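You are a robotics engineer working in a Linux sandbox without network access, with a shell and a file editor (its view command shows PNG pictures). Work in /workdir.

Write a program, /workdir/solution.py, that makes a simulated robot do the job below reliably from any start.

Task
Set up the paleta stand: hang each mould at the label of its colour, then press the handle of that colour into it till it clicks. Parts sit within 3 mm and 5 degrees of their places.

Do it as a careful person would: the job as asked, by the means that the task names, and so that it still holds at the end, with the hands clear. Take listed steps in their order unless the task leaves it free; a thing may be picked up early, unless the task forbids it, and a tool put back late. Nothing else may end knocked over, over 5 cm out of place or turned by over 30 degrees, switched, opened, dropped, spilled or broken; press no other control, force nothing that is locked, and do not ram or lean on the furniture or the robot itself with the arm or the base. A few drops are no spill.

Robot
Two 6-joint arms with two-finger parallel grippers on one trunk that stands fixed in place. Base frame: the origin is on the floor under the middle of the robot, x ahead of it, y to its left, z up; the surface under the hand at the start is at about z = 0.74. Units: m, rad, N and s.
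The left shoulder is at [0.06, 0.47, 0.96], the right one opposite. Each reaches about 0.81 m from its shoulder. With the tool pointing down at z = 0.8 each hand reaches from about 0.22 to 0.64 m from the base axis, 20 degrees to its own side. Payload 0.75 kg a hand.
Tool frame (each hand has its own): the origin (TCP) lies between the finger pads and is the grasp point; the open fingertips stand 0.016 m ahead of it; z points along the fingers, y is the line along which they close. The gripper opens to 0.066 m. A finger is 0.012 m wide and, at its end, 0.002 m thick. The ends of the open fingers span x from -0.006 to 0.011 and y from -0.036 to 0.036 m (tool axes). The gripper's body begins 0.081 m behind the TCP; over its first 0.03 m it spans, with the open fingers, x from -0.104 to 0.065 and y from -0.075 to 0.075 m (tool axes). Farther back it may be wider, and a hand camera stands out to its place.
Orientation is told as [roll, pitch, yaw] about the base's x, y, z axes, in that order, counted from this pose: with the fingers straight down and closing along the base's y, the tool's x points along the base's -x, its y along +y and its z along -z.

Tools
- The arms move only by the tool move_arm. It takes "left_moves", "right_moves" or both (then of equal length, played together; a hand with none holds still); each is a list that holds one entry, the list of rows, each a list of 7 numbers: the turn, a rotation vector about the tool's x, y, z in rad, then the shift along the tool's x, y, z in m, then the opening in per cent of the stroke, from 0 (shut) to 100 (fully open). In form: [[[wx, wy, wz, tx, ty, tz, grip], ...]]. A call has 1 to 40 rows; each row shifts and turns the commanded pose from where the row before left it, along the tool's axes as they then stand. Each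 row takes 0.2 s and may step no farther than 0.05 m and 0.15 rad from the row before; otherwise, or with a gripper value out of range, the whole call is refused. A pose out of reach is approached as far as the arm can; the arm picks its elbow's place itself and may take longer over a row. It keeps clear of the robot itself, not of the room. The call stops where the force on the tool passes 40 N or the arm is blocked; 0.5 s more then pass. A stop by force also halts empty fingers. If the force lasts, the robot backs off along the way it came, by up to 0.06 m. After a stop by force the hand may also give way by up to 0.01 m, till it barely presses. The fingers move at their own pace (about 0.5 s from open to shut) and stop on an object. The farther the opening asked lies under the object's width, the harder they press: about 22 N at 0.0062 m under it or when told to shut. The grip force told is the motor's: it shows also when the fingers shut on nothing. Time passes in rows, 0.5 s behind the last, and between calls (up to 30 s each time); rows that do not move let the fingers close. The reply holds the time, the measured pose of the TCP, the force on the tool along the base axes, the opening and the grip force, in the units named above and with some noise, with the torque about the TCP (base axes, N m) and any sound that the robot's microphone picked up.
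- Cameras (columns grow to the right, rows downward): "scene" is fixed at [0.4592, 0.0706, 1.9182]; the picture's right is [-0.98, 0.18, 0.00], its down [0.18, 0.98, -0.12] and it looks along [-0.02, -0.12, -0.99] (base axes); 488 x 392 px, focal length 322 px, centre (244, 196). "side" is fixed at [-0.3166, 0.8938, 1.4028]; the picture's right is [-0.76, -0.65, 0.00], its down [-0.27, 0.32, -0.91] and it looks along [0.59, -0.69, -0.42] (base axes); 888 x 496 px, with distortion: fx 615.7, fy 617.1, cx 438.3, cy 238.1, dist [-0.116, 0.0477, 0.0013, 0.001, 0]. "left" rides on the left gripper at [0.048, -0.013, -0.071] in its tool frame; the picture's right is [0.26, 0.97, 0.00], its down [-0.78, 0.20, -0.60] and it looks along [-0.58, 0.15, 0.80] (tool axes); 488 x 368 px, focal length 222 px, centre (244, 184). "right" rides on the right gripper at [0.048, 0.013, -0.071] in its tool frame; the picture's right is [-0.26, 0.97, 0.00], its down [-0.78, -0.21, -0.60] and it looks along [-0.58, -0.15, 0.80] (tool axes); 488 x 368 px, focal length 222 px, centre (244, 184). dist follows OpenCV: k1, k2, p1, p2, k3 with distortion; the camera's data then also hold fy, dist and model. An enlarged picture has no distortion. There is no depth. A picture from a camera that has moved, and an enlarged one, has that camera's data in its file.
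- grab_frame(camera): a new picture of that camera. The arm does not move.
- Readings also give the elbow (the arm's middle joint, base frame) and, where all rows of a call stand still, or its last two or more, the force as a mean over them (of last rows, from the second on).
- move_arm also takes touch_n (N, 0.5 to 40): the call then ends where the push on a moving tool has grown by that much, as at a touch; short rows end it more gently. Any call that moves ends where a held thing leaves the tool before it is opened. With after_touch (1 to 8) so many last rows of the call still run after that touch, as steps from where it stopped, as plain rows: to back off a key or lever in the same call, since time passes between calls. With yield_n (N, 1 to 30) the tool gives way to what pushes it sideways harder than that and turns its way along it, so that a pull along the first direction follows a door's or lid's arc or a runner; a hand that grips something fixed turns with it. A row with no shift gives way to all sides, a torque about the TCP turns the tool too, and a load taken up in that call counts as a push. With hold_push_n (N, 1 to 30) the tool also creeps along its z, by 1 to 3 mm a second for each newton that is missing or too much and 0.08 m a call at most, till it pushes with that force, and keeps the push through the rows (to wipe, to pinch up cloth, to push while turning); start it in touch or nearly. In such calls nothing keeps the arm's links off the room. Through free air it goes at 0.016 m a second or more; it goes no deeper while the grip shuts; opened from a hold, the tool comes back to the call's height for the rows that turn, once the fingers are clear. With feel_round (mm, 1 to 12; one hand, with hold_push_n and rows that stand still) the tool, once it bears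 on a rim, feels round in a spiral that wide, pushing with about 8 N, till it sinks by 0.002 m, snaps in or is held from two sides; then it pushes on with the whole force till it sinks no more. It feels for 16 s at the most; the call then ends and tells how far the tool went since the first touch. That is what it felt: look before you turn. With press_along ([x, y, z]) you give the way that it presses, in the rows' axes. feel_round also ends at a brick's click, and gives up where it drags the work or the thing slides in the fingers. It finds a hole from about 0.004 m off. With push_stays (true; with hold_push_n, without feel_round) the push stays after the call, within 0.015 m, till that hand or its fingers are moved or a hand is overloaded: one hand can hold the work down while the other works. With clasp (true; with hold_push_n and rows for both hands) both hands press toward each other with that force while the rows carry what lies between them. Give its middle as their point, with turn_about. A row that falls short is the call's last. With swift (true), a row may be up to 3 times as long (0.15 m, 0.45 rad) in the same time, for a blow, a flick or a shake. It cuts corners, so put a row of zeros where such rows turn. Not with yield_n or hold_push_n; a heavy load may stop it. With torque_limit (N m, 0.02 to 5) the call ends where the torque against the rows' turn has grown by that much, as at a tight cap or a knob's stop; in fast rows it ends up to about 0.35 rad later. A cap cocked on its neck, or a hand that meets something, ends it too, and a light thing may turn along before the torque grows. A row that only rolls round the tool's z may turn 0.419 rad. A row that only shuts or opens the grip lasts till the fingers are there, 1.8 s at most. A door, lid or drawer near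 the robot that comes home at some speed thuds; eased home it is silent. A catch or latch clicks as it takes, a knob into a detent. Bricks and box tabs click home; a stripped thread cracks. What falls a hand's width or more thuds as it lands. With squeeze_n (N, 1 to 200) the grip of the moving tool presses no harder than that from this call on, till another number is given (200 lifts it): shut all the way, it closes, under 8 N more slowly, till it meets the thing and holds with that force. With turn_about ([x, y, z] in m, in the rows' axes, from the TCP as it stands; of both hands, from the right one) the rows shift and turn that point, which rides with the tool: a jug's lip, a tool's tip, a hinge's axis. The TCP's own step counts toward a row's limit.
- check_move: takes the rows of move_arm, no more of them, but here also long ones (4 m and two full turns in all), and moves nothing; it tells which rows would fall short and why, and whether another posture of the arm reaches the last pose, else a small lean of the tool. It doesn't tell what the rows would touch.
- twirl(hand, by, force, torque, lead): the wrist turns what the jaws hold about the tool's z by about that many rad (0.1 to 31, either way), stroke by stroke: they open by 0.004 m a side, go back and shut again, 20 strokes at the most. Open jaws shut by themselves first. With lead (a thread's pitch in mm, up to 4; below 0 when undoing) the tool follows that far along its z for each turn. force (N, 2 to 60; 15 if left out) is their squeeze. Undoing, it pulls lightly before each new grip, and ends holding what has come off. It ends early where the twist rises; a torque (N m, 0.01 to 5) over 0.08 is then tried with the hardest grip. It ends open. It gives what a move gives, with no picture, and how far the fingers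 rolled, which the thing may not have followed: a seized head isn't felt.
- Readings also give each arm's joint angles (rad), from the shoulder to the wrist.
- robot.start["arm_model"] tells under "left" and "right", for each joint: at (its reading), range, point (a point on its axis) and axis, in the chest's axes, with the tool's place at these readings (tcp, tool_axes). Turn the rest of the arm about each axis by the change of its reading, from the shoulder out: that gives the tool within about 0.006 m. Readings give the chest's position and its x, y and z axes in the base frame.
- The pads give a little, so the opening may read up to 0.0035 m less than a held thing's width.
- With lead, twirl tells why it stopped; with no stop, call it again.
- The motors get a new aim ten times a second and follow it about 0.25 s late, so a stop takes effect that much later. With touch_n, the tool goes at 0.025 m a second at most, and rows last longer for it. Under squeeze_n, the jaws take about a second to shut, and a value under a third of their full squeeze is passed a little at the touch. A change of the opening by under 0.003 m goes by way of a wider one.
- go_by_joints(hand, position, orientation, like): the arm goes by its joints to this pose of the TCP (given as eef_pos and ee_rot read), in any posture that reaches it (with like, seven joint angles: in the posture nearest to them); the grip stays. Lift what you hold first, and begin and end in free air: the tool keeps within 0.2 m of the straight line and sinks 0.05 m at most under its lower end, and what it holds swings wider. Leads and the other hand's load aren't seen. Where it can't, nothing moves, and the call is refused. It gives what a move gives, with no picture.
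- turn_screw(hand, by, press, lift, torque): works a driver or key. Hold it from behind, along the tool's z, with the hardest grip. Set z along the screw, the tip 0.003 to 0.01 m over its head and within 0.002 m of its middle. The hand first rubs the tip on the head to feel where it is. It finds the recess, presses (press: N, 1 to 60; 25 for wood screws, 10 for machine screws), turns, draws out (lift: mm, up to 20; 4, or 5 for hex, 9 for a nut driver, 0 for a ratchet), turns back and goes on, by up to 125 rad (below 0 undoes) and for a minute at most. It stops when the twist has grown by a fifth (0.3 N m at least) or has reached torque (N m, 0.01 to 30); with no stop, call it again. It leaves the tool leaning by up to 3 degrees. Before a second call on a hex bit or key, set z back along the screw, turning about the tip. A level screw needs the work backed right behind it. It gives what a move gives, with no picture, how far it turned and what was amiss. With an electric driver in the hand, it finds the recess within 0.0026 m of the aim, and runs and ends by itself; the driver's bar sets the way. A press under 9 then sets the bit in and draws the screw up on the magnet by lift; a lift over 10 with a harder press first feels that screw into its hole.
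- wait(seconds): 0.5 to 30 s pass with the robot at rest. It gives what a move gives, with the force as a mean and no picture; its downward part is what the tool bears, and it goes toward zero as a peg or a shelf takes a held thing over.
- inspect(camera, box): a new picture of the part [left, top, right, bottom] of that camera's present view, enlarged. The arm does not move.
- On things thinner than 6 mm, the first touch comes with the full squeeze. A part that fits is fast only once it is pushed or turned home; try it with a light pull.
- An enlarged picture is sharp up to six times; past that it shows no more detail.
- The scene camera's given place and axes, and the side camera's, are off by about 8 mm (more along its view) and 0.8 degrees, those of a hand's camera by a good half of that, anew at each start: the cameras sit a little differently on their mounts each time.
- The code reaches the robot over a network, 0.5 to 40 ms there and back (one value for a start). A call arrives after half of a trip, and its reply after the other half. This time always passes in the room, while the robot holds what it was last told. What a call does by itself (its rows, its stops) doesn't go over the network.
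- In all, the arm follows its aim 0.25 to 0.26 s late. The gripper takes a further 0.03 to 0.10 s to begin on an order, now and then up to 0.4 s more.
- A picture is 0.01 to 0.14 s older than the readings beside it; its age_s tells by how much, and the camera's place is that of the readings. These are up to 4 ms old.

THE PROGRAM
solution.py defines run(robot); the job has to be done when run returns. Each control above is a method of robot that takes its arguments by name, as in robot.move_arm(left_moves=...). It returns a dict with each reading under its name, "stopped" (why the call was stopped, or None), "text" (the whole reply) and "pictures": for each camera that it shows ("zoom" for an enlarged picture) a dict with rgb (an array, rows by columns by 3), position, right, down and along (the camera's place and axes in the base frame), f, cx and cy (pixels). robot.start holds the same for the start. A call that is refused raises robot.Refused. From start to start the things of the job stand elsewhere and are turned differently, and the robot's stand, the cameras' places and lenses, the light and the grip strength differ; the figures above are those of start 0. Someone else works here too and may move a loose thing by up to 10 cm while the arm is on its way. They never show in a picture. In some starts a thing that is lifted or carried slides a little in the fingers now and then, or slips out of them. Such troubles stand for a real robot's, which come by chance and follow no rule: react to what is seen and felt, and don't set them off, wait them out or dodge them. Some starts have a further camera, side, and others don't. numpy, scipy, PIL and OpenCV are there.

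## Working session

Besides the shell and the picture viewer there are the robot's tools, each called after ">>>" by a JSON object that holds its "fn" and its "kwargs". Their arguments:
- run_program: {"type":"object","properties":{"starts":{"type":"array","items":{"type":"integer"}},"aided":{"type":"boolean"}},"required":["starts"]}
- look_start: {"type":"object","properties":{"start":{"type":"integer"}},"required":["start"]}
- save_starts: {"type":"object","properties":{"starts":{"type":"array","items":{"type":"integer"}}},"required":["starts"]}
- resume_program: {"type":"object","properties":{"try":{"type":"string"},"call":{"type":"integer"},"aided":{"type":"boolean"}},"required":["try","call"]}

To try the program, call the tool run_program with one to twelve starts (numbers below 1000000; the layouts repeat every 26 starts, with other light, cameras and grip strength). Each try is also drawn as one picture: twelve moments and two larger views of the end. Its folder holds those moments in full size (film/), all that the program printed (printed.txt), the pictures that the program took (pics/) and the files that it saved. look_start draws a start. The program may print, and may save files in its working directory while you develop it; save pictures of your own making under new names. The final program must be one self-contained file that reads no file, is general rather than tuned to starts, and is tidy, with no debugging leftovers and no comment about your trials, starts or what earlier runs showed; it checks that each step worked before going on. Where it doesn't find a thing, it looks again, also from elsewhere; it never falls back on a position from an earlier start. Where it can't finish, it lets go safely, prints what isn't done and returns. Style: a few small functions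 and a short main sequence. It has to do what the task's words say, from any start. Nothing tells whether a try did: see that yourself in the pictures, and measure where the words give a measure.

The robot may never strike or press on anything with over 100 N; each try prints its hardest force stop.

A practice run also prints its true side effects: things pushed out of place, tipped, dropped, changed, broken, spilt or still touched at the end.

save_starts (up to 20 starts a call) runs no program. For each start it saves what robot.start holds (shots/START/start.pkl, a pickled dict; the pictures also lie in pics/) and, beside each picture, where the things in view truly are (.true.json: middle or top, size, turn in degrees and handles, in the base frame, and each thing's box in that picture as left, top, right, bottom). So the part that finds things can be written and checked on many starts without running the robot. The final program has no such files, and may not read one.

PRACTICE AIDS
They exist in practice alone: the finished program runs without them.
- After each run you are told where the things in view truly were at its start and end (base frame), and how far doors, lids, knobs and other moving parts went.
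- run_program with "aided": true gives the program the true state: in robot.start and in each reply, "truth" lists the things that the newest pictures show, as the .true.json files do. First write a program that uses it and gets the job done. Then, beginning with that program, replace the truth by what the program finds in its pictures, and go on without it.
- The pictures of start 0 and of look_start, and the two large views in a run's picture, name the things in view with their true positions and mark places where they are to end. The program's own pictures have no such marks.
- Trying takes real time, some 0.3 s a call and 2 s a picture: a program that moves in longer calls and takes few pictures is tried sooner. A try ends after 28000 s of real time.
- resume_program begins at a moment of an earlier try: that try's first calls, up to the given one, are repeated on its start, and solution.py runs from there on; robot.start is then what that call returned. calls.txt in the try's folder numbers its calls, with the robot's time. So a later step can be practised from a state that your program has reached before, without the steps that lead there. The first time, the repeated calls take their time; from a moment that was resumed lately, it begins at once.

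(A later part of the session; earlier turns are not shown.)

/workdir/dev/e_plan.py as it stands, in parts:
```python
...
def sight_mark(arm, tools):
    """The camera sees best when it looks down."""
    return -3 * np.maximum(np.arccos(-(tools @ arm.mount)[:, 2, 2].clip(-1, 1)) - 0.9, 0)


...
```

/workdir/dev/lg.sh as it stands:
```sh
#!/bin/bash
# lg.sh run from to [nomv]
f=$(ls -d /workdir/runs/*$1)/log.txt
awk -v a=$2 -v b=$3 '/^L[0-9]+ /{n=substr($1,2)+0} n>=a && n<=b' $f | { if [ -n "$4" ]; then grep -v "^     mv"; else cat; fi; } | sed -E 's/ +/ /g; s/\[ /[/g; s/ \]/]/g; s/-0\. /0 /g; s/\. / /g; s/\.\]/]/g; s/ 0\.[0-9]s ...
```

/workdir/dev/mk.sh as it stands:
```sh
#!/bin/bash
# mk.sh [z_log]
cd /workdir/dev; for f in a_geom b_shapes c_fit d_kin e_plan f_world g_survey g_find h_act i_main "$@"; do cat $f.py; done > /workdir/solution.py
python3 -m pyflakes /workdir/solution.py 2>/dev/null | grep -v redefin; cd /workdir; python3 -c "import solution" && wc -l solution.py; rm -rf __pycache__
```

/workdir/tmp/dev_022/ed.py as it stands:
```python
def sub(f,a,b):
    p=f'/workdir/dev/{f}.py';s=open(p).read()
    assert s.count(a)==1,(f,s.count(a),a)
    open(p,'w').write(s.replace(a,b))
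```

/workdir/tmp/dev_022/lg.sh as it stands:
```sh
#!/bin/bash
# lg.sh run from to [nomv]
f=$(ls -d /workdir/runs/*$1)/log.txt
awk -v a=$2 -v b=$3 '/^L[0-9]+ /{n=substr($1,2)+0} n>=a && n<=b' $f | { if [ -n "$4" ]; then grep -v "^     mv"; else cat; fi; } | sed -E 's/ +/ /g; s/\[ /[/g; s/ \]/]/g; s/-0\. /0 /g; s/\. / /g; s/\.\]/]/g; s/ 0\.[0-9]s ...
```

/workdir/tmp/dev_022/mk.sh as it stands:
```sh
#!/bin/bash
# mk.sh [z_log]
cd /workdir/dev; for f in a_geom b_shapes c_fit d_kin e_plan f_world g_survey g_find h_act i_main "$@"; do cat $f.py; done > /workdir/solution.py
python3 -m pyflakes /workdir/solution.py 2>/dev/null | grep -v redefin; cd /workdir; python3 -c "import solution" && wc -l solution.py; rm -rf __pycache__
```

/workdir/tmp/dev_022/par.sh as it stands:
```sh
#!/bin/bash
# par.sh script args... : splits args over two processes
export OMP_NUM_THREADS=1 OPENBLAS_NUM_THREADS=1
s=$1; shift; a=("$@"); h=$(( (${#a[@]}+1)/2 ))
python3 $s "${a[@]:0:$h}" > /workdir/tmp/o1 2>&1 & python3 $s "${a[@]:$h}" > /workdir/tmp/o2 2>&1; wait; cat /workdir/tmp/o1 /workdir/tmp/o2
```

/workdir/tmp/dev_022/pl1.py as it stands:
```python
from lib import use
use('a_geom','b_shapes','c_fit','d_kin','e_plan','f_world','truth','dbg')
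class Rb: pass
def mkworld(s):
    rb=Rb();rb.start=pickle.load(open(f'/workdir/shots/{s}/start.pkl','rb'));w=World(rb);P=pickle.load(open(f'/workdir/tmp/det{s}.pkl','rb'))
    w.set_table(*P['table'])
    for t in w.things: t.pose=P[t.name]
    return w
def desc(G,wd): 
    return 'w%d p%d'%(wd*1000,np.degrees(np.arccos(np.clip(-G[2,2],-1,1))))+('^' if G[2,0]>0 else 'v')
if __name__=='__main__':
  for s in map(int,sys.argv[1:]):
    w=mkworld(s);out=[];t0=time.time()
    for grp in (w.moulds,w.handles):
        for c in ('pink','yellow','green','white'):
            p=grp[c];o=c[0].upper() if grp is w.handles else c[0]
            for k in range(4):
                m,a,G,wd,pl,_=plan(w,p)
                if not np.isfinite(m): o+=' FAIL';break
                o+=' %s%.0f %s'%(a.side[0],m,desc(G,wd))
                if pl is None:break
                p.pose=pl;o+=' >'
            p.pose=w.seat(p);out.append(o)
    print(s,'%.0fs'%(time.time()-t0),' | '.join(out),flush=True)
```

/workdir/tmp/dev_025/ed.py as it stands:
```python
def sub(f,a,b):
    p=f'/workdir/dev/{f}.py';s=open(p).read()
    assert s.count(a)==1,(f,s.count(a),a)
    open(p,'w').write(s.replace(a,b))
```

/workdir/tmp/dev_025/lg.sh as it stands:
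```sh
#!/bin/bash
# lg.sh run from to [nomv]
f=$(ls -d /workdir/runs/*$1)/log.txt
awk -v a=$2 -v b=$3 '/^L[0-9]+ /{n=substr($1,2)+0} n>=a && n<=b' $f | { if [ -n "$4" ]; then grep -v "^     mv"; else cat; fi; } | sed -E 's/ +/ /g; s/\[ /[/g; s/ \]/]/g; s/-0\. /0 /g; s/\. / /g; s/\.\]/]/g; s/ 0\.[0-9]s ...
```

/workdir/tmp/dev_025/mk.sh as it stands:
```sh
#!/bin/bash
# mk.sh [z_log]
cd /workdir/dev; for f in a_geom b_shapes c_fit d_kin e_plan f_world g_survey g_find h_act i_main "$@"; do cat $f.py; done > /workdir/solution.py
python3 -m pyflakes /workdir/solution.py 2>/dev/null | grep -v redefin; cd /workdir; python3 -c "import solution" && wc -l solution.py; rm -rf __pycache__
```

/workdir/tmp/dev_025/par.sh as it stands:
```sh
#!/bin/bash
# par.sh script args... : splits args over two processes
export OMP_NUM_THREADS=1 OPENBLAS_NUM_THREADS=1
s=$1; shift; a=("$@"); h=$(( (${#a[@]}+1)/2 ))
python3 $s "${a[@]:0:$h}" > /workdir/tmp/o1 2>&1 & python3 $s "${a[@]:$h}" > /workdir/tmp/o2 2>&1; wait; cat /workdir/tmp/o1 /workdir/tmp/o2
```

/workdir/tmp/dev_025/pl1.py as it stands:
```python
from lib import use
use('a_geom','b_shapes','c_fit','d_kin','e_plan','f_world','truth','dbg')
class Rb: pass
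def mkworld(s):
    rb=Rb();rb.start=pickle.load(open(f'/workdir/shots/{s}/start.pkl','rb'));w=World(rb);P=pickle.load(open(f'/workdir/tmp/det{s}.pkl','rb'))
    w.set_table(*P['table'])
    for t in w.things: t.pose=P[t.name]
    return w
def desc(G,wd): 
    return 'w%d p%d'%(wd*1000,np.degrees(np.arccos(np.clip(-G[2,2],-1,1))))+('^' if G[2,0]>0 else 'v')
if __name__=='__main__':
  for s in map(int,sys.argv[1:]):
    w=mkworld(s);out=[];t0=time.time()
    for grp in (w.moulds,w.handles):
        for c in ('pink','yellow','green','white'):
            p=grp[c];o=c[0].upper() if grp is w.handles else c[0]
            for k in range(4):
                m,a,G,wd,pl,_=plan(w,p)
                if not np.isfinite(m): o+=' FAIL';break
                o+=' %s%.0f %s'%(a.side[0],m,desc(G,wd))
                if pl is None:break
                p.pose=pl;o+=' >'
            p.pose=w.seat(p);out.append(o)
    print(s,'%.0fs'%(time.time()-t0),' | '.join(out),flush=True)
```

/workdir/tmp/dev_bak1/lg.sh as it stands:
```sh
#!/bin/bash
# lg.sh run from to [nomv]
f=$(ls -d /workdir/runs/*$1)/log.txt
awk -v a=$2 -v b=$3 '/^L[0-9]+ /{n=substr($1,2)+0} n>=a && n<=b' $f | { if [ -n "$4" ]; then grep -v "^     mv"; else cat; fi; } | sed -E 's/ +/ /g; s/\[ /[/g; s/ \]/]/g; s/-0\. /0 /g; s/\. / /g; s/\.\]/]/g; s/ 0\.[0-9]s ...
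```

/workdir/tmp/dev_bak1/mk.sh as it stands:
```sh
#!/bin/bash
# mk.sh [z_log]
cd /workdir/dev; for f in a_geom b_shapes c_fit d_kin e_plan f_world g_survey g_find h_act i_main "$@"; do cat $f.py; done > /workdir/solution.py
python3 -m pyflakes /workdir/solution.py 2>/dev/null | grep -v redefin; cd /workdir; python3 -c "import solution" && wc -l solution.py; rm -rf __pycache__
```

```bash
cd /workdir/dev; python3 - <<'EOF'
from ed import sub
sub('e_plan','''def sight_mark(arm, tools):
    """The camera sees best when it looks down."""
    return -3 * np.maximum(np.arccos(-(tools @ arm.mount)[:, 2, 2].clip(-1, 1)) - 0.9, 0)
''','''def sight_mark(arm, tools, upward=0):
    """The camera sees best when it looks down; looking upward may cost more."""
    angle = np.arccos(-(tools @ arm.mount)[:, 2, 2].clip(-1, 1))
    return -3 * np.maximum(angle - 0.9, 0) - upward * np.maximum(angle - 1.6, 0)
''')
sub('e_plan','''np.arccos(-tools[:, 2, 2].clip(-1, 1)) + sight_mark(arm, tools), -np.inf)''','''np.arccos(-tools[:, 2, 2].clip(-1, 1)) + sight_mark(arm, tools, 15), -np.inf)''')
EOF
time ./par.sh pl1.py $(seq 0 25) 2>&1 | cut -c1-330
```

```text
0 13s p l-4 w56 p45^ | y l-10 w46 p75v > r-3 w56 p45^ | g l-5 w56 p45^ | w l-7 w56 p67^ > r-3 w56 p45^ | P r-10 w14 p112v > l-2 w24 p75^ | Y r-7 w9 p90v > r1 w9 p22v | G r-8 w14 p112v > l-2 w24 p82^ | W r2 w24 p0v
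1 12s p l-5 w56 p45^ | y l-9 w46 p97v > r-3 w56 p45^ | g l-6 w56 p37^ | w l-7 w56 p90^ > r-3 w56 p29^ | P r-9 w24 p105^ > r-2 w24 p82^ | Y r-2 w24 p82^ | G r-0 w24 p45^ | W r2 w24 p7v
2 14s p l-4 w56 p45^ | y l-7 w56 p52^ | g l-6 w56 p45^ | w l-7 w56 p97^ > r-3 w56 p37^ | P r2 w9 p37^ | Y r-24 w24 p90v > r-2 w24 p82^ | G r-7 w9 p90v > l1 w9 p52^ | W r-9 w14 p105v > r-2 w24 p82^
3 12s p l-4 w56 p45^ | y l-8 w56 p52^ | g l-5 w56 p37^ | w l-7 w56 p105^ > r-3 w56 p45^ | P r-7 w9 p90v > l1 w9 p52^ | Y r2 w9 p22^ | G r-7 w9 p90v > l1 w9 p52^ | W r-8 w14 p112^ > r-2 w24 p82^
4 15s p l-5 w56 p37^ | y l-9 w46 p90v > r-3 w56 p45^ | g l-5 w56 p37^ | w l-7 w56 p119^ > r-3 w56 p29^ | P r-6 w4 p97v > l1 w9 p52^ | Y r-10 w24 p119v > r-2 w24 p82^ | G r-3 w9 p29^ > l1 w9 p52^ | W r-9 w14 p112^ > r-2 w24 p82^
5 11s p l-8 w56 p45^ | y l-10 w46 p97v > r-3 w56 p29^ | g l-6 w56 p45^ | w l-9 w56 p82^ > r-5 w56 p37^ | P r-2 w24 p82^ | Y r-3 w24 p82^ | G r2 w9 p14^ | W r2 w24 p0v
6 10s p l-7 w46 p82^ > r-0 w56 p67^ | y l-9 w46 p90v > r-3 w56 p45^ | g l-9 w46 p90^ > r-3 w56 p29^ | w l-3 w56 p45^ | P r-7 w9 p90v > r1 w9 p45^ | Y r2 w24 p37^ | G r2 w24 p14v | W r-7 w9 p90v > l1 w9 p52^
7 17s p l-7 w46 p90^ > l-1 w56 p37^ | y l-11 w46 p82^ > r-3 w56 p37^ | g l-8 w56 p119^ > l-3 w56 p45^ | w l-12 w46 p105v > r-3 w56 p45^ | P r-8 w9 p90v > r1 w9 p45^ | Y r-9 w14 p112^ > r-3 w24 p59^ | G r-8 w9 p90v > r1 w9 p29^ | W r2 w24 p0v
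8 14s p l-6 w56 p45^ | y l-9 w46 p105^ > r-3 w56 p37^ | g l-5 w56 p37^ | w l-7 w56 p105^ > r-3 w56 p29^ | P r-8 w14 p97^ > r-2 w24 p82^ | Y r-1 w24 p82^ | G r-8 w14 p75v > r-2 w24 p75^ | W r-8 w14 p90v > r-2 w24 p82^
9 17s p l-4 w56 p37^ | y l-6 w56 p52^ | g l-5 w56 p37^ | w l-7 w56 p90^ > r-4 w56 p67^ | P r-9 w24 p112^ > l-2 w24 p82^ | Y r-9 w14 p119^ > l-2 w24 p75^ | G r-8 w24 p105v > l-2 w24 p82^ | W r2 w24 p0v
10 13s p l-7 w46 p105^ > r-0 w56 p67^ | y l-10 w46 p67v > r-4 w56 p67^ | g l-11 w46 p90v > r-3 w56 p45^ | w l-8 w56 p105^ > r-3 w56 p29^ | P r-10 w9 p90v > r-0 w9 p45^ | Y r-1 w24 p82^ | G r1 w24 p45^ | W r-8 w14 p82^ > r-2 w24 p82^
11 15s p l-4 w56 p45^ | y l-10 w46 p97v > r-4 w56 p45^ | g l-5 w56 p37^ | w l-8 w56 p97^ > r-3 w56 p45^ | P r-7 w9 p90v > r1 w9 p45^ | Y r-8 w14 p105v > r-2 w24 p82^ | G r-3 w9 p112v > r1 w9 p29^ | W r-7 w9 p90v > r1 w9 p22v
12 17s p l-4 w56 p37^ | y l-10 w46 p97^ > r-4 w56 p45^ | g l-6 w56 p37^ | w l-7 w56 p82^ > r-3 w56 p45^ | P r-9 w14 p105^ > l-3 w24 p67^ | Y r-8 w24 p112v > r-3 w24 p67^ | G r-8 w14 p119^ > l-2 w24 p82^ | W r2 w24 p29^
13 10s p l-7 w46 p90^ > r-1 w56 p59^ | y l-6 w56 p37^ | g l-9 w46 p97^ > r-3 w56 p45^ | w l-3 w56 p37^ | P r-8 w14 p105v > r-2 w24 p82^ | Y r-4 w24 p67^ | G r-2 w24 p82^ | W r-3 w9 p22^ > l1 w9 p52^
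14 11s p l-7 w46 p82^ > r-1 w56 p59^ | y l-10 w46 p67v > r-4 w56 p67^ | g l-9 w46 p75^ > r-3 w56 p45^ | w l-7 w56 p97v > r-4 w56 p67^ | P r-9 w14 p75v > r-2 w24 p82^ | Y r2 w24 p7v | G r2 w24 p29^ | W r-8 w14 p105^ > r-2 w24 p82^
15 11s p l-3 w56 p45^ | y l-10 w46 p82^ > r-4 w56 p37^ | g l-4 w56 p67^ | w l-13 w56 p90v > r-3 w56 p45^ | P r-8 w14 p97^ > r-2 w24 p75^ | Y r2 w24 p0v | G r2 w9 p29^ | W r-8 w9 p90v > r1 w9 p52^
16 13s p l-8 w46 p112^ > r-0 w56 p67^ | y l-12 w56 p45^ > r-3 w56 p45^ | g l-11 w46 p90v > r-3 w56 p45^ | w l-8 w56 p112^ > r-3 w56 p29^ | P r-4 w24 p82^ | Y r-8 w14 p105v > r-2 w24 p82^ | G r1 w24 p37^ | W r-4 w24 p90^
17 15s p l-5 w56 p45^ | y l-6 w56 p45^ | g l-6 w56 p37^ | w l-7 w56 p97^ > r-3 w56 p37^ | P r-8 w14 p127^ > l-2 w24 p82^ | Y r-2 w24 p82^ | G r-3 w9 p59^ > l1 w9 p52^ | W r-7 w9 p90v > r1 w9 p52^
18 34s p l-15 w56 p127v > r-4 w56 p59v | y r-12 w56 p67v > r-4 w56 p29^ | g r-15 w56 p52^ > r-3 w56 p29^ | w l-21 w56 p119^ > r-8 w56 p75^ > r-4 w56 p29^ | P r-7 w9 p90v > r1 w9 p45^ | Y r2 w24 p0v | G r2 w24 p0v | W r-7 w9 p90v > r1 w9 p22v
19 12s p l-17 w56 p112^ > l-0 w56 p67^ | y l-6 w56 p45^ | g l-5 w56 p52^ | w l-7 w56 p90v > r-3 w56 p37^ | P r2 w9 p37^ | Y r2 w9 p22^ | G r-10 w14 p82v > l-2 w24 p82^ | W r-4 w9 p97^ > r1 w9 p52^
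20 10s p l-5 w56 p45^ | y l-9 w46 p82^ > r-3 w56 p45^ | g l-5 w56 p37^ | w l-7 w56 p90^ > r-3 w56 p45^ | P r-2 w24 p75^ | Y r-3 w24 p82^ | G r-3 w9 p29^ > l1 w9 p52^ | W FAIL
21 14s p l-7 w46 p82v > r-0 w56 p67^ | y r-7 w56 p45^ | g l-7 w56 p45^ | w l-7 w56 p97v > r-3 w56 p29^ | P r2 w24 p0v | Y r-17 w9 p90v > r1 w9 p22v | G r-9 w14 p112^ > r-2 w24 p82^ | W r-2 w24 p82^
22 29s p l-9 w46 p82^ > l-3 w56 p45^ | y r-14 w56 p52^ > r-3 w56 p37^ | g l-9 w46 p90v > l-3 w56 p45^ | w l-19 w56 p52^ > r-7 w56 p90^ > r-3 w56 p45^ | P r-9 w24 p105v > r-3 w24 p52^ | Y r2 w24 p0v | G r-7 w9 p90v > r1 w9 p22v | W r-8 w24 p105^ > r-3 w24 p52^
23 12s p l-4 w56 p45^ | y l-5 w56 p45^ | g l-7 w56 p45^ | w l-4 w56 p45^ | P r-9 w14 p105v > l-2 w24 p82^ | Y r2 w9 p14v | G r-7 w9 p90v > l1 w9 p52^ | W r-8 w24 p112v > r-2 w24 p82^
24 13s p l-4 w56 p45^ | y l-5 w56 p45^ | g l-6 w56 p45^ | w l-5 w56 p45^ | P r-7 w4 p119v > r-0 w9 p45v | Y r2 w9 p7^ | G r-8 w9 p90v > r-0 w9 p45v | W r-7 w9 p90v > r1 w9 p22v
25 13s p l-5 w56 p52^ | y l-12 w56 p37^ | g l-4 w56 p52^ | w l-14 w46 p90v > r-3 w56 p45^ | P r-7 w9 p90v > l1 w9 p52^ | Y r-7 w9 p90v > r1 w9 p59^ | G r-7 w24 p105v > l-2 w24 p82^ | W r2 w9 p7^
real	3m18.117s
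user	5m36.833s
sys	0m37.386s
```

```bash
cd /workdir/dev; ./mk.sh z_log
```

```text
1805 solution.py
```

>>> {"fn": "run_program", "kwargs": {"starts": [74,77,78,79,80,81,82,83,84,85,96,98], "aided": true}}

```text
start 74: the program ran to its end; ended at 645 s after 589 calls; force stops 0; side effects: none; picture: runs/033_start74/film.png
truly, at the start (base frame, m): paleta stand middle [0.378, -0.145, 0.779], turned -100.0 degrees; green paleta mould middle [0.351, 0.146, 0.765], turned -91.0 degrees; pink paleta mould middle [0.354, 0.29, 0.765], turned -91.0 degrees; yellow paleta mould middle [0.349, 0.074, 0.765], turned -91.0 degrees; white paleta mould middle [0.353, 0.218, 0.765], turned -91.0 degrees; green paleta handle middle [0.416, -0.598, 0.758], turned 66.0 degrees; pink paleta handle middle [0.5, -0.49, 0.758], turned 132.0 degrees; yellow paleta handle middle [0.285, -0.407, 0.816], turned -84.0 degrees; white paleta handle middle [0.474, -0.324, 0.758], turned 8.0 degrees; mould board middle [0.352, 0.182, 0.748], turned -91.0 degrees; handle holder middle [0.33, -0.448, 0.78], turned -84.0 degrees; paleta leaflet middle [0.631, -0.118, 0.873], turned -90.0 degrees
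truly, at the end (base frame, m): paleta stand middle [0.378, -0.145, 0.779], turned -100.0 degrees; green paleta mould middle [0.397, -0.041, 0.796], turned 80.0 degrees; pink paleta mould middle [0.384, -0.11, 0.796], turned 80.0 degrees; yellow paleta mould middle [0.373, -0.179, 0.796], turned -100.0 degrees; white paleta mould middle [0.36, -0.248, 0.796], turned -100.0 degrees; green paleta handle middle [0.397, -0.041, 0.831], turned -100.0 degrees; pink paleta handle middle [0.384, -0.11, 0.831], turned 79.0 degrees; yellow paleta handle middle [0.373, -0.179, 0.831], turned -100.0 degrees; white paleta handle middle [0.36, -0.248, 0.831], turned 80.0 degrees; handle holder middle [0.33, -0.448, 0.78], turned -84.0 degrees; folded blue t-shirt middle [0.393, 0.548, 0.771], turned -89.0 degrees; folded blue t-shirt middle [0.397, 0.541, 0.75], turned -91.0 degrees
L180 the right arm fell short
gml-7> gml-1 ymr-7> ymr-1 pml-14> pml-8 wml-46> wml-45> wml-45> wml-46> wml-22> wmr-8> wmr-3 ghr-7> ghr1 phr-8> phr1 yhr2 whr-11> whr-6 whr-8 | looks 191 cpu 164 real 1326

start 77: the program ran to its end; ended at 456 s after 384 calls; force stops 0; side effects: none; picture: runs/033_start77/film.png
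truly, at the start (base frame, m): paleta stand middle [0.499, 0.002, 0.779], turned -98.0 degrees; green paleta mould middle [0.43, 0.293, 0.765], turned -80.0 degrees; pink paleta mould middle [0.406, 0.435, 0.765], turned -80.0 degrees; yellow paleta mould middle [0.442, 0.222, 0.765], turned -80.0 degrees; white paleta mould middle [0.418, 0.364, 0.765], turned -80.0 degrees; green paleta handle middle [0.379, -0.491, 0.758], turned -105.0 degrees; pink paleta handle middle [0.478, -0.461, 0.756], turned 156.0 degrees; yellow paleta handle middle [0.315, -0.267, 0.756], turned 77.0 degrees; white paleta handle middle [0.481, -0.293, 0.816], turned -101.0 degrees; mould board middle [0.424, 0.328, 0.748], turned -80.0 degrees; handle holder middle [0.433, -0.329, 0.78], turned -101.0 degrees
truly, at the end (base frame, m): paleta stand middle [0.499, 0.002, 0.779], turned -98.0 degrees; green paleta mould middle [0.513, 0.105, 0.796], turned 83.0 degrees; pink paleta mould middle [0.504, 0.036, 0.796], turned 83.0 degrees; yellow paleta mould middle [0.494, -0.033, 0.796], turned 82.0 degrees; white paleta mould middle [0.485, -0.103, 0.796], turned 83.0 degrees; green paleta handle middle [0.513, 0.105, 0.831], turned -98.0 degrees; pink paleta handle middle [0.504, 0.036, 0.831], turned -97.0 degrees; yellow paleta handle middle [0.494, -0.033, 0.831], turned -98.0 degrees; white paleta handle middle [0.485, -0.103, 0.831], turned 83.0 degrees
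gml-4 pml-7 yml-4 wml-7> wmr-3 ghr-8> ghl-1 phr-7> phl1 yhr-7> yhr1 whr2 | looks 117 cpu 92 real 986

start 78: the program ran to its end; ended at 464 s after 420 calls; force stops 0; side effects: none; picture: runs/033_start78/film.png
truly, at the start (base frame, m): paleta stand middle [0.503, -0.073, 0.779], turned -107.0 degrees; green paleta mould middle [0.528, 0.238, 0.765], turned -73.0 degrees; pink paleta mould middle [0.486, 0.376, 0.765], turned -73.0 degrees; yellow paleta mould middle [0.55, 0.169, 0.765], turned -73.0 degrees; white paleta mould middle [0.507, 0.307, 0.765], turned -73.0 degrees; green paleta handle middle [0.367, -0.535, 0.758], turned 112.0 degrees; pink paleta handle middle [0.652, -0.406, 0.758], turned -71.0 degrees; yellow paleta handle middle [0.405, -0.293, 0.758], turned -31.0 degrees; white paleta handle middle [0.521, -0.351, 0.816], turned -85.0 degrees; handle holder middle [0.485, -0.4, 0.78], turned -85.0 degrees; mould board middle [0.518, 0.273, 0.748], turned -73.0 degrees
truly, at the end (base frame, m): paleta stand middle [0.503, -0.073, 0.779], turned -107.0 degrees; green paleta mould middle [0.534, 0.028, 0.796], turned 73.0 degrees; pink paleta mould middle [0.512, -0.039, 0.796], turned 73.0 degrees; yellow paleta mould middle [0.493, -0.106, 0.796], turned 73.0 degrees; white paleta mould middle [0.472, -0.175, 0.796], turned 73.0 degrees; green paleta handle middle [0.534, 0.028, 0.831], turned -108.0 degrees; pink paleta handle middle [0.512, -0.039, 0.831], turned -107.0 degrees; yellow paleta handle middle [0.493, -0.106, 0.831], turned 73.0 degrees; white paleta handle middle [0.472, -0.175, 0.831], turned -107.0 degrees
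gml-4 pml-6 yml-7> ymr-3 wml-7> wmr-3 ghr-7> ghr1 yhr-7> yhr1 whr2 phr-11> phr-4 | looks 130 cpu 108 real 991

start 79: the program ran to its end; ended at 463 s after 417 calls; force stops 0; side effects: none; picture: runs/033_start79/film.png
truly, at the start (base frame, m): paleta stand middle [0.49, -0.039, 0.779], turned -78.0 degrees; green paleta mould middle [0.464, 0.244, 0.765], turned -92.0 degrees; pink paleta mould middle [0.47, 0.388, 0.765], turned -92.0 degrees; yellow paleta mould middle [0.461, 0.173, 0.765], turned -92.0 degrees; white paleta mould middle [0.467, 0.316, 0.765], turned -92.0 degrees; green paleta handle middle [0.375, -0.425, 0.796], turned 113.0 degrees; pink paleta handle middle [0.585, -0.328, 0.758], turned -34.0 degrees; yellow paleta handle middle [0.324, -0.287, 0.758], turned 9.0 degrees; white paleta handle middle [0.494, -0.306, 0.816], turned -88.0 degrees; mould board middle [0.465, 0.28, 0.748], turned -92.0 degrees; handle holder middle [0.456, -0.352, 0.78], turned -88.0 degrees; paleta leaflet middle [0.731, -0.007, 0.873], turned -89.0 degrees
truly, at the end (base frame, m): paleta stand middle [0.491, -0.039, 0.779], turned -78.0 degrees; green paleta mould middle [0.469, 0.064, 0.796], turned 102.0 degrees; pink paleta mould middle [0.482, -0.005, 0.796], turned 102.0 degrees; yellow paleta mould middle [0.498, -0.073, 0.796], turned 102.0 degrees; white paleta mould middle [0.512, -0.142, 0.796], turned 102.0 degrees; green paleta handle middle [0.469, 0.064, 0.831], turned 102.0 degrees; pink paleta handle middle [0.482, -0.005, 0.831], turned -78.0 degrees; yellow paleta handle middle [0.498, -0.073, 0.831], turned -78.0 degrees; white paleta handle middle [0.512, -0.142, 0.831], turned 102.0 degrees
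L112 something holds the right hand back
L115 the right arm fell short
gml-3 pml-8 yml-7> ymr-3 wml-7> wmr-3 ghr-1 phr-9> phr-1 yhr-2 whr2 | looks 123 cpu 94 real 1020

start 80: the program ran to its end; ended at 467 s after 393 calls; force stops 0; side effects: none; picture: runs/033_start80/film.png
truly, at the start (base frame, m): paleta stand middle [0.448, 0.0, 0.779], turned -90.0 degrees; green paleta mould middle [0.386, 0.3, 0.765], turned -107.0 degrees; pink paleta mould middle [0.429, 0.437, 0.765], turned -107.0 degrees; yellow paleta mould middle [0.364, 0.231, 0.765], turned -107.0 degrees; white paleta mould middle [0.408, 0.369, 0.765], turned -107.0 degrees; green paleta handle middle [0.281, -0.268, 0.754], turned -93.0 degrees; pink paleta handle middle [0.438, -0.345, 0.816], turned -90.0 degrees; yellow paleta handle middle [0.4, -0.206, 0.762], turned 161.0 degrees; white paleta handle middle [0.539, -0.187, 0.758], turned 44.0 degrees; handle holder middle [0.398, -0.3, 0.78], turned -90.0 degrees; paleta leaflet middle [0.672, -0.035, 0.873], turned -82.0 degrees; mould board middle [0.397, 0.334, 0.748], turned -107.0 degrees
truly, at the end (base frame, m): paleta stand middle [0.448, 0.0, 0.779], turned -90.0 degrees; green paleta mould middle [0.448, 0.104, 0.796], turned 90.0 degrees; pink paleta mould middle [0.448, 0.036, 0.796], turned 90.0 degrees; yellow paleta mould middle [0.448, -0.034, 0.796], turned 90.0 degrees; white paleta mould middle [0.448, -0.104, 0.796], turned 90.0 degrees; green paleta handle middle [0.448, 0.104, 0.831], turned -90.0 degrees; pink paleta handle middle [0.448, 0.036, 0.831], turned 90.0 degrees; yellow paleta handle middle [0.448, -0.034, 0.831], turned 90.0 degrees; white paleta handle middle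 [0.448, -0.104, 0.831], turned 90.0 degrees
L56 the right arm fell short
gml-5 pml-6 yml-7> ymr-3 wml-7> wmr-3 ghr-7> ghl1 phr2 yhr-7 whr-8> whr-2 | looks 120 cpu 99 real 993

start 81: the program ran to its end; ended at 592 s after 548 calls; force stops 1, the hardest at 40 N; side effects: none; picture: runs/033_start81/film.png
truly, at the start (base frame, m): paleta stand middle [0.498, -0.004, 0.779], turned -96.0 degrees; green paleta mould middle [0.443, 0.296, 0.765], turned -87.0 degrees; pink paleta mould middle [0.435, 0.439, 0.765], turned -87.0 degrees; yellow paleta mould middle [0.447, 0.224, 0.765], turned -87.0 degrees; white paleta mould middle [0.439, 0.367, 0.765], turned -87.0 degrees; green paleta handle middle [0.302, -0.436, 0.758], turned 140.0 degrees; pink paleta handle middle [0.611, -0.359, 0.758], turned -120.0 degrees; yellow paleta handle middle [0.37, -0.252, 0.816], turned -79.0 degrees; white paleta handle middle [0.531, -0.249, 0.758], turned -140.0 degrees; mould board middle [0.441, 0.331, 0.748], turned -87.0 degrees; handle holder middle [0.418, -0.289, 0.78], turned -79.0 degrees; paleta leaflet middle [0.718, -0.012, 0.873], turned -78.0 degrees
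truly, at the end (base frame, m): paleta stand middle [0.499, -0.004, 0.779], turned -96.0 degrees; green paleta mould middle [0.509, 0.1, 0.796], turned 84.0 degrees; pink paleta mould middle [0.503, 0.031, 0.796], turned 84.0 degrees; yellow paleta mould middle [0.495, -0.038, 0.796], turned 83.0 degrees; white paleta mould middle [0.489, -0.108, 0.796], turned 84.0 degrees; green paleta handle middle [0.509, 0.1, 0.831], turned -96.0 degrees; pink paleta handle middle [0.503, 0.031, 0.831], turned -96.0 degrees; yellow paleta handle middle [0.495, -0.038, 0.831], turned 83.0 degrees; white paleta handle middle [0.489, -0.108, 0.831], turned 85.0 degrees
L20 the left arm was stopped: stopped in row 13 (left hand): the held thing left the tool; the
L42 the white mould is not where it was
L72 the green handle is not where it was
L117 the white handle has slid in the fingers
L119 the right arm was stopped: stopped in row 1 (right hand): the held thing left the tool; th
L124 the left arm was stopped: stopped in row 1 (left hand): the force on the tool passed its l
gml-4 pml-6 pml-3 yml-4 wml-7> wml-7> wmr-3 ghr-7> ghr-8> phr-8> phr1 yhr2 whr-8> ghl-2 whr-8> ghl-3 whr-2 | looks 154 cpu 128 real 1209

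start 82: the program ran to its end; ended at 780 s after 392 calls; force stops 0; side effects: none; picture: runs/033_start82/film.png
truly, at the start (base frame, m): paleta stand middle [0.559, 0.007, 0.779], turned -77.0 degrees; green paleta mould middle [0.501, 0.29, 0.765], turned -89.0 degrees; pink paleta mould middle [0.498, 0.434, 0.765], turned -89.0 degrees; yellow paleta mould middle [0.502, 0.218, 0.765], turned -89.0 degrees; white paleta mould middle [0.499, 0.362, 0.765], turned -89.0 degrees; green paleta handle middle [0.453, -0.32, 0.816], turned -90.0 degrees; pink paleta handle middle [0.631, -0.275, 0.758], turned -83.0 degrees; yellow paleta handle middle [0.475, -0.144, 0.758], turned -70.0 degrees; white paleta handle middle [0.628, -0.214, 0.758], turned 133.0 degrees; handle holder middle [0.493, -0.275, 0.78], turned -90.0 degrees; mould board middle [0.5, 0.326, 0.748], turned -89.0 degrees
truly, at the end (base frame, m): paleta stand middle [0.559, 0.007, 0.779], turned -77.0 degrees; green paleta mould middle [0.536, 0.11, 0.796], turned 103.0 degrees; pink paleta mould middle [0.551, 0.04, 0.796], turned 103.0 degrees; yellow paleta mould middle [0.567, -0.028, 0.796], turned 102.0 degrees; white paleta mould middle [0.5, 0.363, 0.765], turned -89.0 degrees; green paleta handle middle [0.453, -0.32, 0.816], turned -90.0 degrees; pink paleta handle middle [0.631, -0.275, 0.758], turned -83.0 degrees; yellow paleta handle middle [0.475, -0.144, 0.758], turned -70.0 degrees; white paleta handle middle [0.628, -0.214, 0.758], turned 133.0 degrees
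L29 the green mould is not where it was
L94 the white mould cannot be grasped
L103 the white handle is not to be seen
L109 the white mould cannot be grasped
L112 the white mould cannot be grasped
L121 the white handle is not to be seen
L122 the white mould cannot be grasped
L123 the white mould cannot be grasped
L124 the white mould cannot be grasped
L125 the white mould cannot be grasped
ion.py", line 1717, in run
    print(trouble)
    ~~~~~^^^^^^^^^
  File "solution.py", line 1730, in print
    if STATE['n']>=10 and isinstance(a[0],Exception): raise RuntimeError('too many')
                                                      ^^^^^^^^^^^^^^^^^^^^^^^^^^^^^^
RuntimeError: too many

gmr-6> yml-4> ymr-0 pml-6 gml-3 | looks 125 cpu 379 real 1400

start 83: the program ran to its end; ended at 378 s after 319 calls; force stops 0; side effects: none; picture: runs/033_start83/film.png
truly, at the start (base frame, m): paleta stand middle [0.419, -0.099, 0.779], turned -87.0 degrees; green paleta mould middle [0.44, 0.195, 0.765], turned -96.0 degrees; pink paleta mould middle [0.456, 0.338, 0.765], turned -96.0 degrees; yellow paleta mould middle [0.433, 0.123, 0.765], turned -96.0 degrees; white paleta mould middle [0.448, 0.267, 0.765], turned -96.0 degrees; green paleta handle middle [0.314, -0.453, 0.816], turned -108.0 degrees; pink paleta handle middle [0.523, -0.473, 0.758], turned -4.0 degrees; yellow paleta handle middle [0.282, -0.306, 0.758], turned -175.0 degrees; white paleta handle middle [0.412, -0.331, 0.797], turned 163.0 degrees; handle holder middle [0.366, -0.422, 0.78], turned -108.0 degrees; mould board middle [0.444, 0.231, 0.748], turned -96.0 degrees; paleta leaflet middle [0.679, -0.105, 0.873], turned -98.0 degrees
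truly, at the end (base frame, m): paleta stand middle [0.419, -0.099, 0.779], turned -87.0 degrees; green paleta mould middle [0.413, 0.007, 0.796], turned 93.0 degrees; pink paleta mould middle [0.417, -0.064, 0.796], turned 93.0 degrees; yellow paleta mould middle [0.422, -0.133, 0.796], turned 93.0 degrees; white paleta mould middle [0.424, -0.203, 0.796], turned 93.0 degrees; green paleta handle middle [0.413, 0.007, 0.831], turned 93.0 degrees; pink paleta handle middle [0.417, -0.064, 0.831], turned 93.0 degrees; yellow paleta handle middle [0.422, -0.133, 0.831], turned 93.0 degrees; white paleta handle middle [0.424, -0.203, 0.831], turned -87.0 degrees; handle holder middle [0.366, -0.422, 0.78], turned -108.0 degrees
L43 the white mould is not where it was
gml-3 pml-8 yml-8> ymr-3 wml-8> wml-7> wmr-3 ghr2 phr-3 yhr-2 whr2 | looks 100 cpu 89 real 869

start 84: the program ran to its end; ended at 466 s after 423 calls; force stops 0; side effects: none; picture: runs/033_start84/film.png
truly, at the start (base frame, m): paleta stand middle [0.51, -0.043, 0.779], turned 105.0 degrees; green paleta mould middle [0.449, 0.24, 0.765], turned -88.0 degrees; pink paleta mould middle [0.443, 0.384, 0.765], turned -88.0 degrees; yellow paleta mould middle [0.451, 0.168, 0.765], turned -88.0 degrees; white paleta mould middle [0.446, 0.312, 0.765], turned -88.0 degrees; green paleta handle middle [0.387, -0.422, 0.816], turned -76.0 degrees; pink paleta handle middle [0.548, -0.407, 0.756], turned 76.0 degrees; yellow paleta handle middle [0.365, -0.334, 0.816], turned -76.0 degrees; white paleta handle middle [0.613, -0.307, 0.758], turned 61.0 degrees; mould board middle [0.447, 0.276, 0.748], turned -88.0 degrees; handle holder middle [0.414, -0.368, 0.78], turned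 -76.0 degrees; paleta leaflet middle [0.734, -0.022, 0.873], turned -92.0 degrees
truly, at the end (base frame, m): paleta stand middle [0.51, -0.043, 0.779], turned 105.0 degrees; green paleta mould middle [0.538, -0.145, 0.796], turned 104.0 degrees; pink paleta mould middle [0.52, -0.078, 0.796], turned 105.0 degrees; yellow paleta mould middle [0.502, -0.01, 0.796], turned 106.0 degrees; white paleta mould middle [0.485, 0.058, 0.796], turned 105.0 degrees; green paleta handle middle [0.538, -0.145, 0.831], turned -76.0 degrees; pink paleta handle middle [0.52, -0.078, 0.831], turned -76.0 degrees; yellow paleta handle middle [0.502, -0.01, 0.831], turned 106.0 degrees; white paleta handle middle [0.485, 0.058, 0.831], turned -75.0 degrees
L55 the pink mould has slid in the fingers
gml-7> gmr-0 yml-4> ymr-0 wml-6 pml-8> pmr-5 ghr2 phr-7> phr1 yhr2 whr-8> whl1 | looks 125 cpu 93 real 1017

start 85: the program ran to its end; ended at 520 s after 462 calls; force stops 0; side effects: none; picture: runs/033_start85/film.png
truly, at the start (base frame, m): paleta stand middle [0.403, -0.06, 0.779], turned -82.0 degrees; green paleta mould middle [0.369, 0.252, 0.765], turned -80.0 degrees; pink paleta mould middle [0.345, 0.394, 0.765], turned -80.0 degrees; yellow paleta mould middle [0.381, 0.181, 0.765], turned -80.0 degrees; white paleta mould middle [0.357, 0.323, 0.765], turned -80.0 degrees; green paleta handle middle [0.296, -0.504, 0.758], turned -23.0 degrees; pink paleta handle middle [0.399, -0.497, 0.758], turned -112.0 degrees; yellow paleta handle middle [0.258, -0.305, 0.758], turned -102.0 degrees; white paleta handle middle [0.452, -0.3, 0.816], turned -91.0 degrees; mould board middle [0.363, 0.288, 0.748], turned -80.0 degrees; handle holder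 middle [0.411, -0.344, 0.78], turned -91.0 degrees; paleta leaflet middle [0.672, -0.057, 0.873], turned -100.0 degrees
truly, at the end (base frame, m): paleta stand middle [0.403, -0.06, 0.779], turned -82.0 degrees; green paleta mould middle [0.389, 0.044, 0.796], turned 98.0 degrees; pink paleta mould middle [0.398, -0.025, 0.796], turned 98.0 degrees; yellow paleta mould middle [0.408, -0.094, 0.796], turned 98.0 degrees; white paleta mould middle [0.417, -0.164, 0.796], turned 98.0 degrees; green paleta handle middle [0.389, 0.044, 0.831], turned -82.0 degrees; pink paleta handle middle [0.398, -0.025, 0.831], turned -82.0 degrees; yellow paleta handle middle [0.408, -0.094, 0.831], turned 98.0 degrees; white paleta handle middle [0.417, -0.164, 0.831], turned -82.0 degrees
gml-7> gml-1 wml-9> wmr-1 pml-8> pml-4 yml-12> ymr-7 ghr-7> ghr-3> ghr1 phr-8> phr1 yhr-8> yhr-3 whr2 | looks 151 cpu 127 real 1070

start 96: the program ran to its end; ended at 474 s after 399 calls; force stops 0; side effects: none; picture: runs/033_start96/film.png
truly, at the start (base frame, m): paleta stand middle [0.383, -0.163, 0.779], turned -64.0 degrees; green paleta mould middle [0.379, 0.14, 0.765], turned -68.0 degrees; pink paleta mould middle [0.325, 0.274, 0.765], turned -68.0 degrees; yellow paleta mould middle [0.406, 0.073, 0.765], turned -68.0 degrees; white paleta mould middle [0.352, 0.207, 0.765], turned -68.0 degrees; green paleta handle middle [0.291, -0.515, 0.816], turned -95.0 degrees; pink paleta handle middle [0.457, -0.55, 0.756], turned -8.0 degrees; yellow paleta handle middle [0.299, -0.426, 0.816], turned -95.0 degrees; white paleta handle middle [0.449, -0.455, 0.756], turned 136.0 degrees; handle holder middle [0.335, -0.474, 0.78], turned -95.0 degrees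; mould board middle [0.366, 0.174, 0.748], turned -68.0 degrees; paleta leaflet middle [0.637, -0.164, 0.873], turned -90.0 degrees
truly, at the end (base frame, m): paleta stand middle [0.383, -0.163, 0.779], turned -64.0 degrees; green paleta mould middle [0.337, -0.069, 0.796], turned 116.0 degrees; pink paleta mould middle [0.367, -0.131, 0.796], turned 116.0 degrees; yellow paleta mould middle [0.398, -0.196, 0.796], turned 116.0 degrees; white paleta mould middle [0.428, -0.257, 0.796], turned 116.0 degrees; green paleta handle middle [0.337, -0.069, 0.831], turned 116.0 degrees; pink paleta handle middle [0.367, -0.131, 0.831], turned -64.0 degrees; yellow paleta handle middle [0.398, -0.196, 0.831], turned -64.0 degrees; white paleta handle middle [0.428, -0.257, 0.831], turned 116.0 degrees; handle holder middle [0.335, -0.474, 0.78], turned -95.0 degrees; folded blue t-shirt middle [0.393, 0.548, 0.771], turned -89.0 degrees; folded blue t-shirt middle [0.397, 0.541, 0.75], turned -91.0 degrees
ymr-9 gmr-11> gmr-1 wml-22> wmr-9 pml-17> pmr-9 ghr2 phr-7> phr1 yhr2 whr-7> whr1 | looks 125 cpu 126 real 1057

start 98: the program ran to its end; ended at 606 s after 538 calls; force stops 0; side effects: none; picture: runs/033_start98/film.png
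truly, at the start (base frame, m): paleta stand middle [0.548, -0.041, 0.779], turned -93.0 degrees; green paleta mould middle [0.511, 0.25, 0.765], turned -87.0 degrees; pink paleta mould middle [0.503, 0.394, 0.765], turned -87.0 degrees; yellow paleta mould middle [0.514, 0.178, 0.765], turned -87.0 degrees; white paleta mould middle [0.507, 0.322, 0.765], turned -87.0 degrees; green paleta handle middle [0.442, -0.44, 0.796], turned 109.0 degrees; pink paleta handle middle [0.596, -0.455, 0.764], turned -83.0 degrees; yellow paleta handle middle [0.372, -0.364, 0.758], turned -16.0 degrees; white paleta handle middle [0.573, -0.211, 0.763], turned 168.0 degrees; mould board middle [0.509, 0.286, 0.748], turned -87.0 degrees
truly, at the end (base frame, m): paleta stand middle [0.548, -0.041, 0.779], turned -93.0 degrees; green paleta mould middle [0.554, 0.064, 0.796], turned 87.0 degrees; pink paleta mould middle [0.55, -0.005, 0.796], turned 87.0 degrees; yellow paleta mould middle [0.546, -0.075, 0.796], turned 87.0 degrees; white paleta mould middle [0.542, -0.146, 0.796], turned 86.0 degrees; green paleta handle middle [0.554, 0.064, 0.831], turned 87.0 degrees; pink paleta handle middle [0.55, -0.005, 0.831], turned 87.0 degrees; yellow paleta handle middle [0.546, -0.075, 0.831], turned 86.0 degrees; white paleta handle middle [0.542, -0.146, 0.831], turned -93.0 degrees
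L10 the fingers missed the white handle
L78 the green handle is not where it was
L116 the fingers missed the white handle
L119 the white handle is not where it was
L130 the white handle is not where it was
whr-15> gml-3 pml-8 yml-8> ymr-3 wml-7> wmr-3 ghr-3> ghl-4 phr-4 yhr-2 whr2 whr2 whr-9> whr-2> whr1 | looks 151 cpu 157 real 1241
```

```bash
cd /workdir/dev; W=230 ./lg.sh 033_start82 0 125 1 | cut -c1-230 | awk 'NR<14 || NR>100' | head -90
```

```text
L0 SURVEY [le 58/98 m27] [st 115/476 m-173] [ho 142/260 m48] [bo 249/333 m183] [gm 41/77 m11] [pm -] [ym 48/116 m-10] [wm 30/91 m-29] [gh 68/78 m57] [ph 111/125 m93] [yh 6/114 m-82] [wh 28/127 m-52] [st 126/479 m-155] [ho 137/292 
L1 l t0 d [0 0 0 0 0 0]
L2 r t0 d [0 0 0 0 0 0] gh:9/44
## peek
L3 l t41 d [0 0 0 0 0 0]
 examined st [st 46/64 m31]
## peek
L4 l t43 d [0 0 0 0 0 0] st:45/218
## peek
L5 r t50 d [0 0 0 0 0 0] gh:18/70 ph:58/117
 examined gm [gm 43/67 m22]
## peek
L6 r t55 d [0 0 0 0 0 0]
L47 l t293 d [0 0 0 0 0 0] st:34/35 bo:19/26 load:99/106 d[0.2 -0.2 0.2 0.1 0 -0.1] E[-3 -7 2] tilt 84/84 rel[-4 0 2]
## let_go
L48 l t296 d [0.1 0 0.1 -0.2 -0.1 0.4] st:82/89 bo:63/73 ym:91/108 ym:90/108 E[-4 -6 3] tilt 83/84
## peek
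L49 l t298 d [0.1 -0.3 0.3 2.5 0.6 0.1] bo:184/195 wh:33/61 E[-111 573 42] tilt 10/103
 examined wh wh:33/61 wh:52/64 [wh 46/64 m23]
## pick ym r-0 w56 p59^ [330.9 50.7 755.7]
L50 r t312 d [0.2 1.1 0.4 -6.5 -0.6 2.4] st:405/456 yh:66/69 ym:104/111 E[-3 -6 2] tilt 83/84
L51 r t314 d [0.2 0.3 0 -0.2 1 -1.2] st:223/255 bo:34/41 ym:123/138 E[-2 -6 1] tilt 83/84
L52 r t316 d [0 0 0.1 0.1 0.5 -0.5] st:205/255 bo:31/40 ym:134/138 E[-1 -6 0] tilt 83/84
L53 r t318 d [0 0.1 0.1 0.2 0.2 -0.3] st:210/244 bo:25/36 ym:131/136 E[-1 -6 0] tilt 83/84
L54 r t320 d [-0.1 0 -0.1 0.5 -0.6 -0.3] st:172/204 load:132/135 d[0.1 0.1 -0.2 -1.4 -0.1 0] E[-1 -6 0] tilt 83/83 rel[-2 1 0]
## hang
L55 r t326 d [-0.2 -0.1 0.7 0.5 1.1 0.3] pm:19/83 wm:33/64 st:216/218 load:124/132 d[-0.5 0.3 -0.2 -2 0 1.1] E[2 -5 1] tilt 1/1 rel[1 2 1]
L56 r t327 d [-0.1 0 0.1 0.1 0.1 0.1] pm:5/79 wm:31/80 st:169/175 load:121/130 d[0 -0.6 0 -2.3 -0.1 1.6] E[1 -6 1] tilt 0/1 rel[0 1 1]
L57 r t331 d [0.4 0.2 0 0.1 -0.3 0.5] pm:11/56 wm:24/89 st:155/177 load:105/109 d[-0.2 -0.3 -0.2 -2.2 0 1.2] E[1 -7 1] tilt 0/1 rel[0 0 0]
## let_go
L58 r t334 d [0.2 0.1 0 -0.3 0.1 0.3] st:238/240 pm:13/44 wm:37/88 ym:103/106 E[0 -7 0] tilt 0/0
## peek
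L59 r t344 d [-0.5 0.2 1 -3.2 1 -1.9] st:149/160 pm:15/76 ym:75/84 ph:112/119 E[273 -542 19] tilt 180/90
## peek
L60 r t349 d [-0.3 0.4 -0.5 -0.2 1 -0.9] st:180/212 gm:0/42 ym:105/106 wm:13/27 ph:130/136 yh:126/129
 examined pm [pm 27/39 m17]
## peek
L61 l t360 d [0.1 -0.3 0 -0.4 -2.8 1.4] st:83/83 bo:70/70 pm:7/88 ym:22/23 wm:51/92 E[222 -230 -11] tilt 85/90
 examined wm wm:51/92 wm:52/94 [wm 51/67 m38]
## peek
L62 l t365 d [0 0 0 0 0 0] st:33/33 bo:18/20 pm:15/85 wm:20/43 E[291 -301 0] tilt 84/90
## peek
L63 l t369 d [-0.1 0 0.2 -2.3 1.5 0.4] st:44/46 bo:199/203
## peek
L64 l t372 d [0.1 0 -0.1 -0.6 0.5 -0.5] st:43/54 bo:203/243 wh:19/114
 examined pm [pm 61/70 m54]
## pick pm l-6 w56 p45^ [497.3 429.7 765.7]
L65 l t379 d [0.1 0.1 -0.2 -0.2 0.3 -0.2] bo:84/126 wh:19/84 pm:137/141 E[-1 -5 1] tilt 90/90
L66 l t380 d [0 0 0.1 -0.3 1.1 0.8] bo:49/107 wh:3/21 pm:113/118 E[-1 -4 1] tilt 90/90
L67 l t383 d [0 0 0 -0.1 -0.1 0.1] bo:53/83 pm:117/119 E[-1 -4 1] tilt 90/90
L68 l t384 d [0 0 0 0.3 -0.2 -0] bo:35/72 pm:126/129 E[-1 -4 1] tilt 90/90
L69 l t387 d [0 0 0 0 0 0] bo:46/81 wh:10/49 load:141/143 d[-0.2 -0.5 0 -0.9 0 0.6] E[0 -5 1] tilt 90/90 rel[-1 2 1]
## hang
L70 l t394 d [-0.2 -0.2 -0.4 3.6 -2.5 -1.7] bo:51/51 wm:33/80 yh:22/25 st:136/145 load:135/143 d[-0.1 0.6 -0.1 -0.2 -0.1 -0.1] E[1 -5 -1] tilt 1/1 rel[1 1 -1]
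L71 l t395 d [-0.1 0 0 -0.1 0.1 0.2] bo:33/33 wm:37/93 ph:86/94 st:156/157 load:133/143 d[0.1 0 -0.1 0 0 -0.1] E[0 -6 0] tilt 0/1 rel[0 1 0]
L72 l t396 d [0 0 0 0.2 0 0.2] bo:35/35 wm:35/92 ph:74/81 st:157/158 load:136/143 d[0 0 0 0 0 0] E[1 -6 1] tilt 0/1 rel[1 0 1]
L73 l t400 d [0 0 0 -0.1 0 -0.3] ym:45/45 wm:29/90 st:158/161 load:121/128 d[-0.2 0.3 -0.2 0 0 -0] E[0 -5 -1] tilt 1/1 rel[0 1 -1]
## let_go
L74 l t405 d [0.1 -0.1 0 -0.1 0.1 0.2] st:254/258 ym:86/90 wm:26/92 ph:9/31 pm:111/114 E[1 -6 0] tilt 0/0
## peek
L75 r t417 d [0 0.2 -0.1 -1.3 -0.1 -2.7] gm:3/75 gh:49/50 yh:54/98 E[-82 -607 -7] tilt 89/90
## peek
L76 r t418 d [0 0 0 0 0 0] gh:0/23
## peek
L77 r t420 d [0 0 0 0 0 0]
## peek
L78 l t428 d [0.2 0.3 0.1 -2 -1 -0.5] st:195/217 bo:223/229 pm:80/97 wh:15/115
 examined gm [gm 92/93 m94]
## peek
L79 r t440 d [0.2 -0.6 0.7 -0.7 1.8 3.1] st:199/213 ym:93/97 wm:38/96 yh:49/54 E[225 -401 -12] tilt 84/90
## peek
L80 r t446 d [0 0 0 0 0 0]
## peek
L81 r t448 d [0.2 0.6 -0.3 0.5 -1 -0.6] st:263/264 pm:28/28 ym:43/47 ph:18/46 yh:94/95
## peek
L82 r t453 d [0.3 -0.1 0.1 0.8 1.8 3.2] st:208/218 bo:82/84 gm:41/44 pm:99/103 ym:31/43
 examined wm [wm 72/93 m56]
## peek
L83 l t464 d [-0.2 0 0 0 0.1 1.7] bo:211/211 gm:78/78 wh:44/66 E[-117 559 43] tilt 5/103
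 examined wh wh:44/66 wh:52/64 [wh 55/64 m44]
## pick gm l-3 w56 p37^ [499.8 285.8 765.4]
L84 l t475 d [0.1 0 0.1 -1.1 2.1 -0.9] st:83/111 bo:143/174 pm:30/31 wh:18/96 gm:125/127 E[-1 -5 1] tilt 90/90
L85 l t477 d [0 -0.1 -0.1 0.3 -0.3 0.7] st:23/28 bo:120/193 wm:30/30 wh:9/81 gm:122/128 E[-1 -5 1] tilt 90/90
L86 l t479 d [0 0 0 -0.2 0.1 -0.1] bo:86/132 wm:24/37 wh:0/80 gm:125/132 E[-1 -5 1] tilt 90/90
L87 l t481 d [0 0 0 0.2 -0.2 -0] bo:61/96 wm:23/32 wh:0/70 gm:142/143 E[-1 -5 1] tilt 90/90
L88 l t484 d [0 0 0 0 0 0] st:30/38 bo:105/150 wm:62/86 wh:6/37 load:158/158 d[-0.1 0.2 -0.2 -0.5 0 0.5] E[-1 -5 -0] tilt 90/90 rel[-1 1 -0]
## hang
L89 l t490 d [-0.1 -0.2 -0.1 0.9 -0.5 0.3] bo:81/81 ym:30/32 wm:59/89 wh:12/56 st:140/142 load:147/159 d[-0.2 0 0 -0.3 0 0.2] E[0 -6 -1] tilt 0/1 rel[0 0 -1]
L90 l t491 d [0.1 0 0 0.4 0.2 0.3] bo:69/72 ym:64/73 wm:34/68 st:134/135 load:146/159 d[0 0 0 -0.1 0 0.1] E[0 -6 -1] tilt 0/1 rel[0 0 -1]
L91 l t495 d [0.1 0.1 0.1 0 0.5 -0.2] bo:63/63 pm:53/57 ym:67/72 wm:29/43 st:100/105 load:116/130 d[-0.4 0.3 -0.2 0.3 -0.1 -0.4] E[0 -6 0] tilt 1/1 rel[0 0 -0]
```

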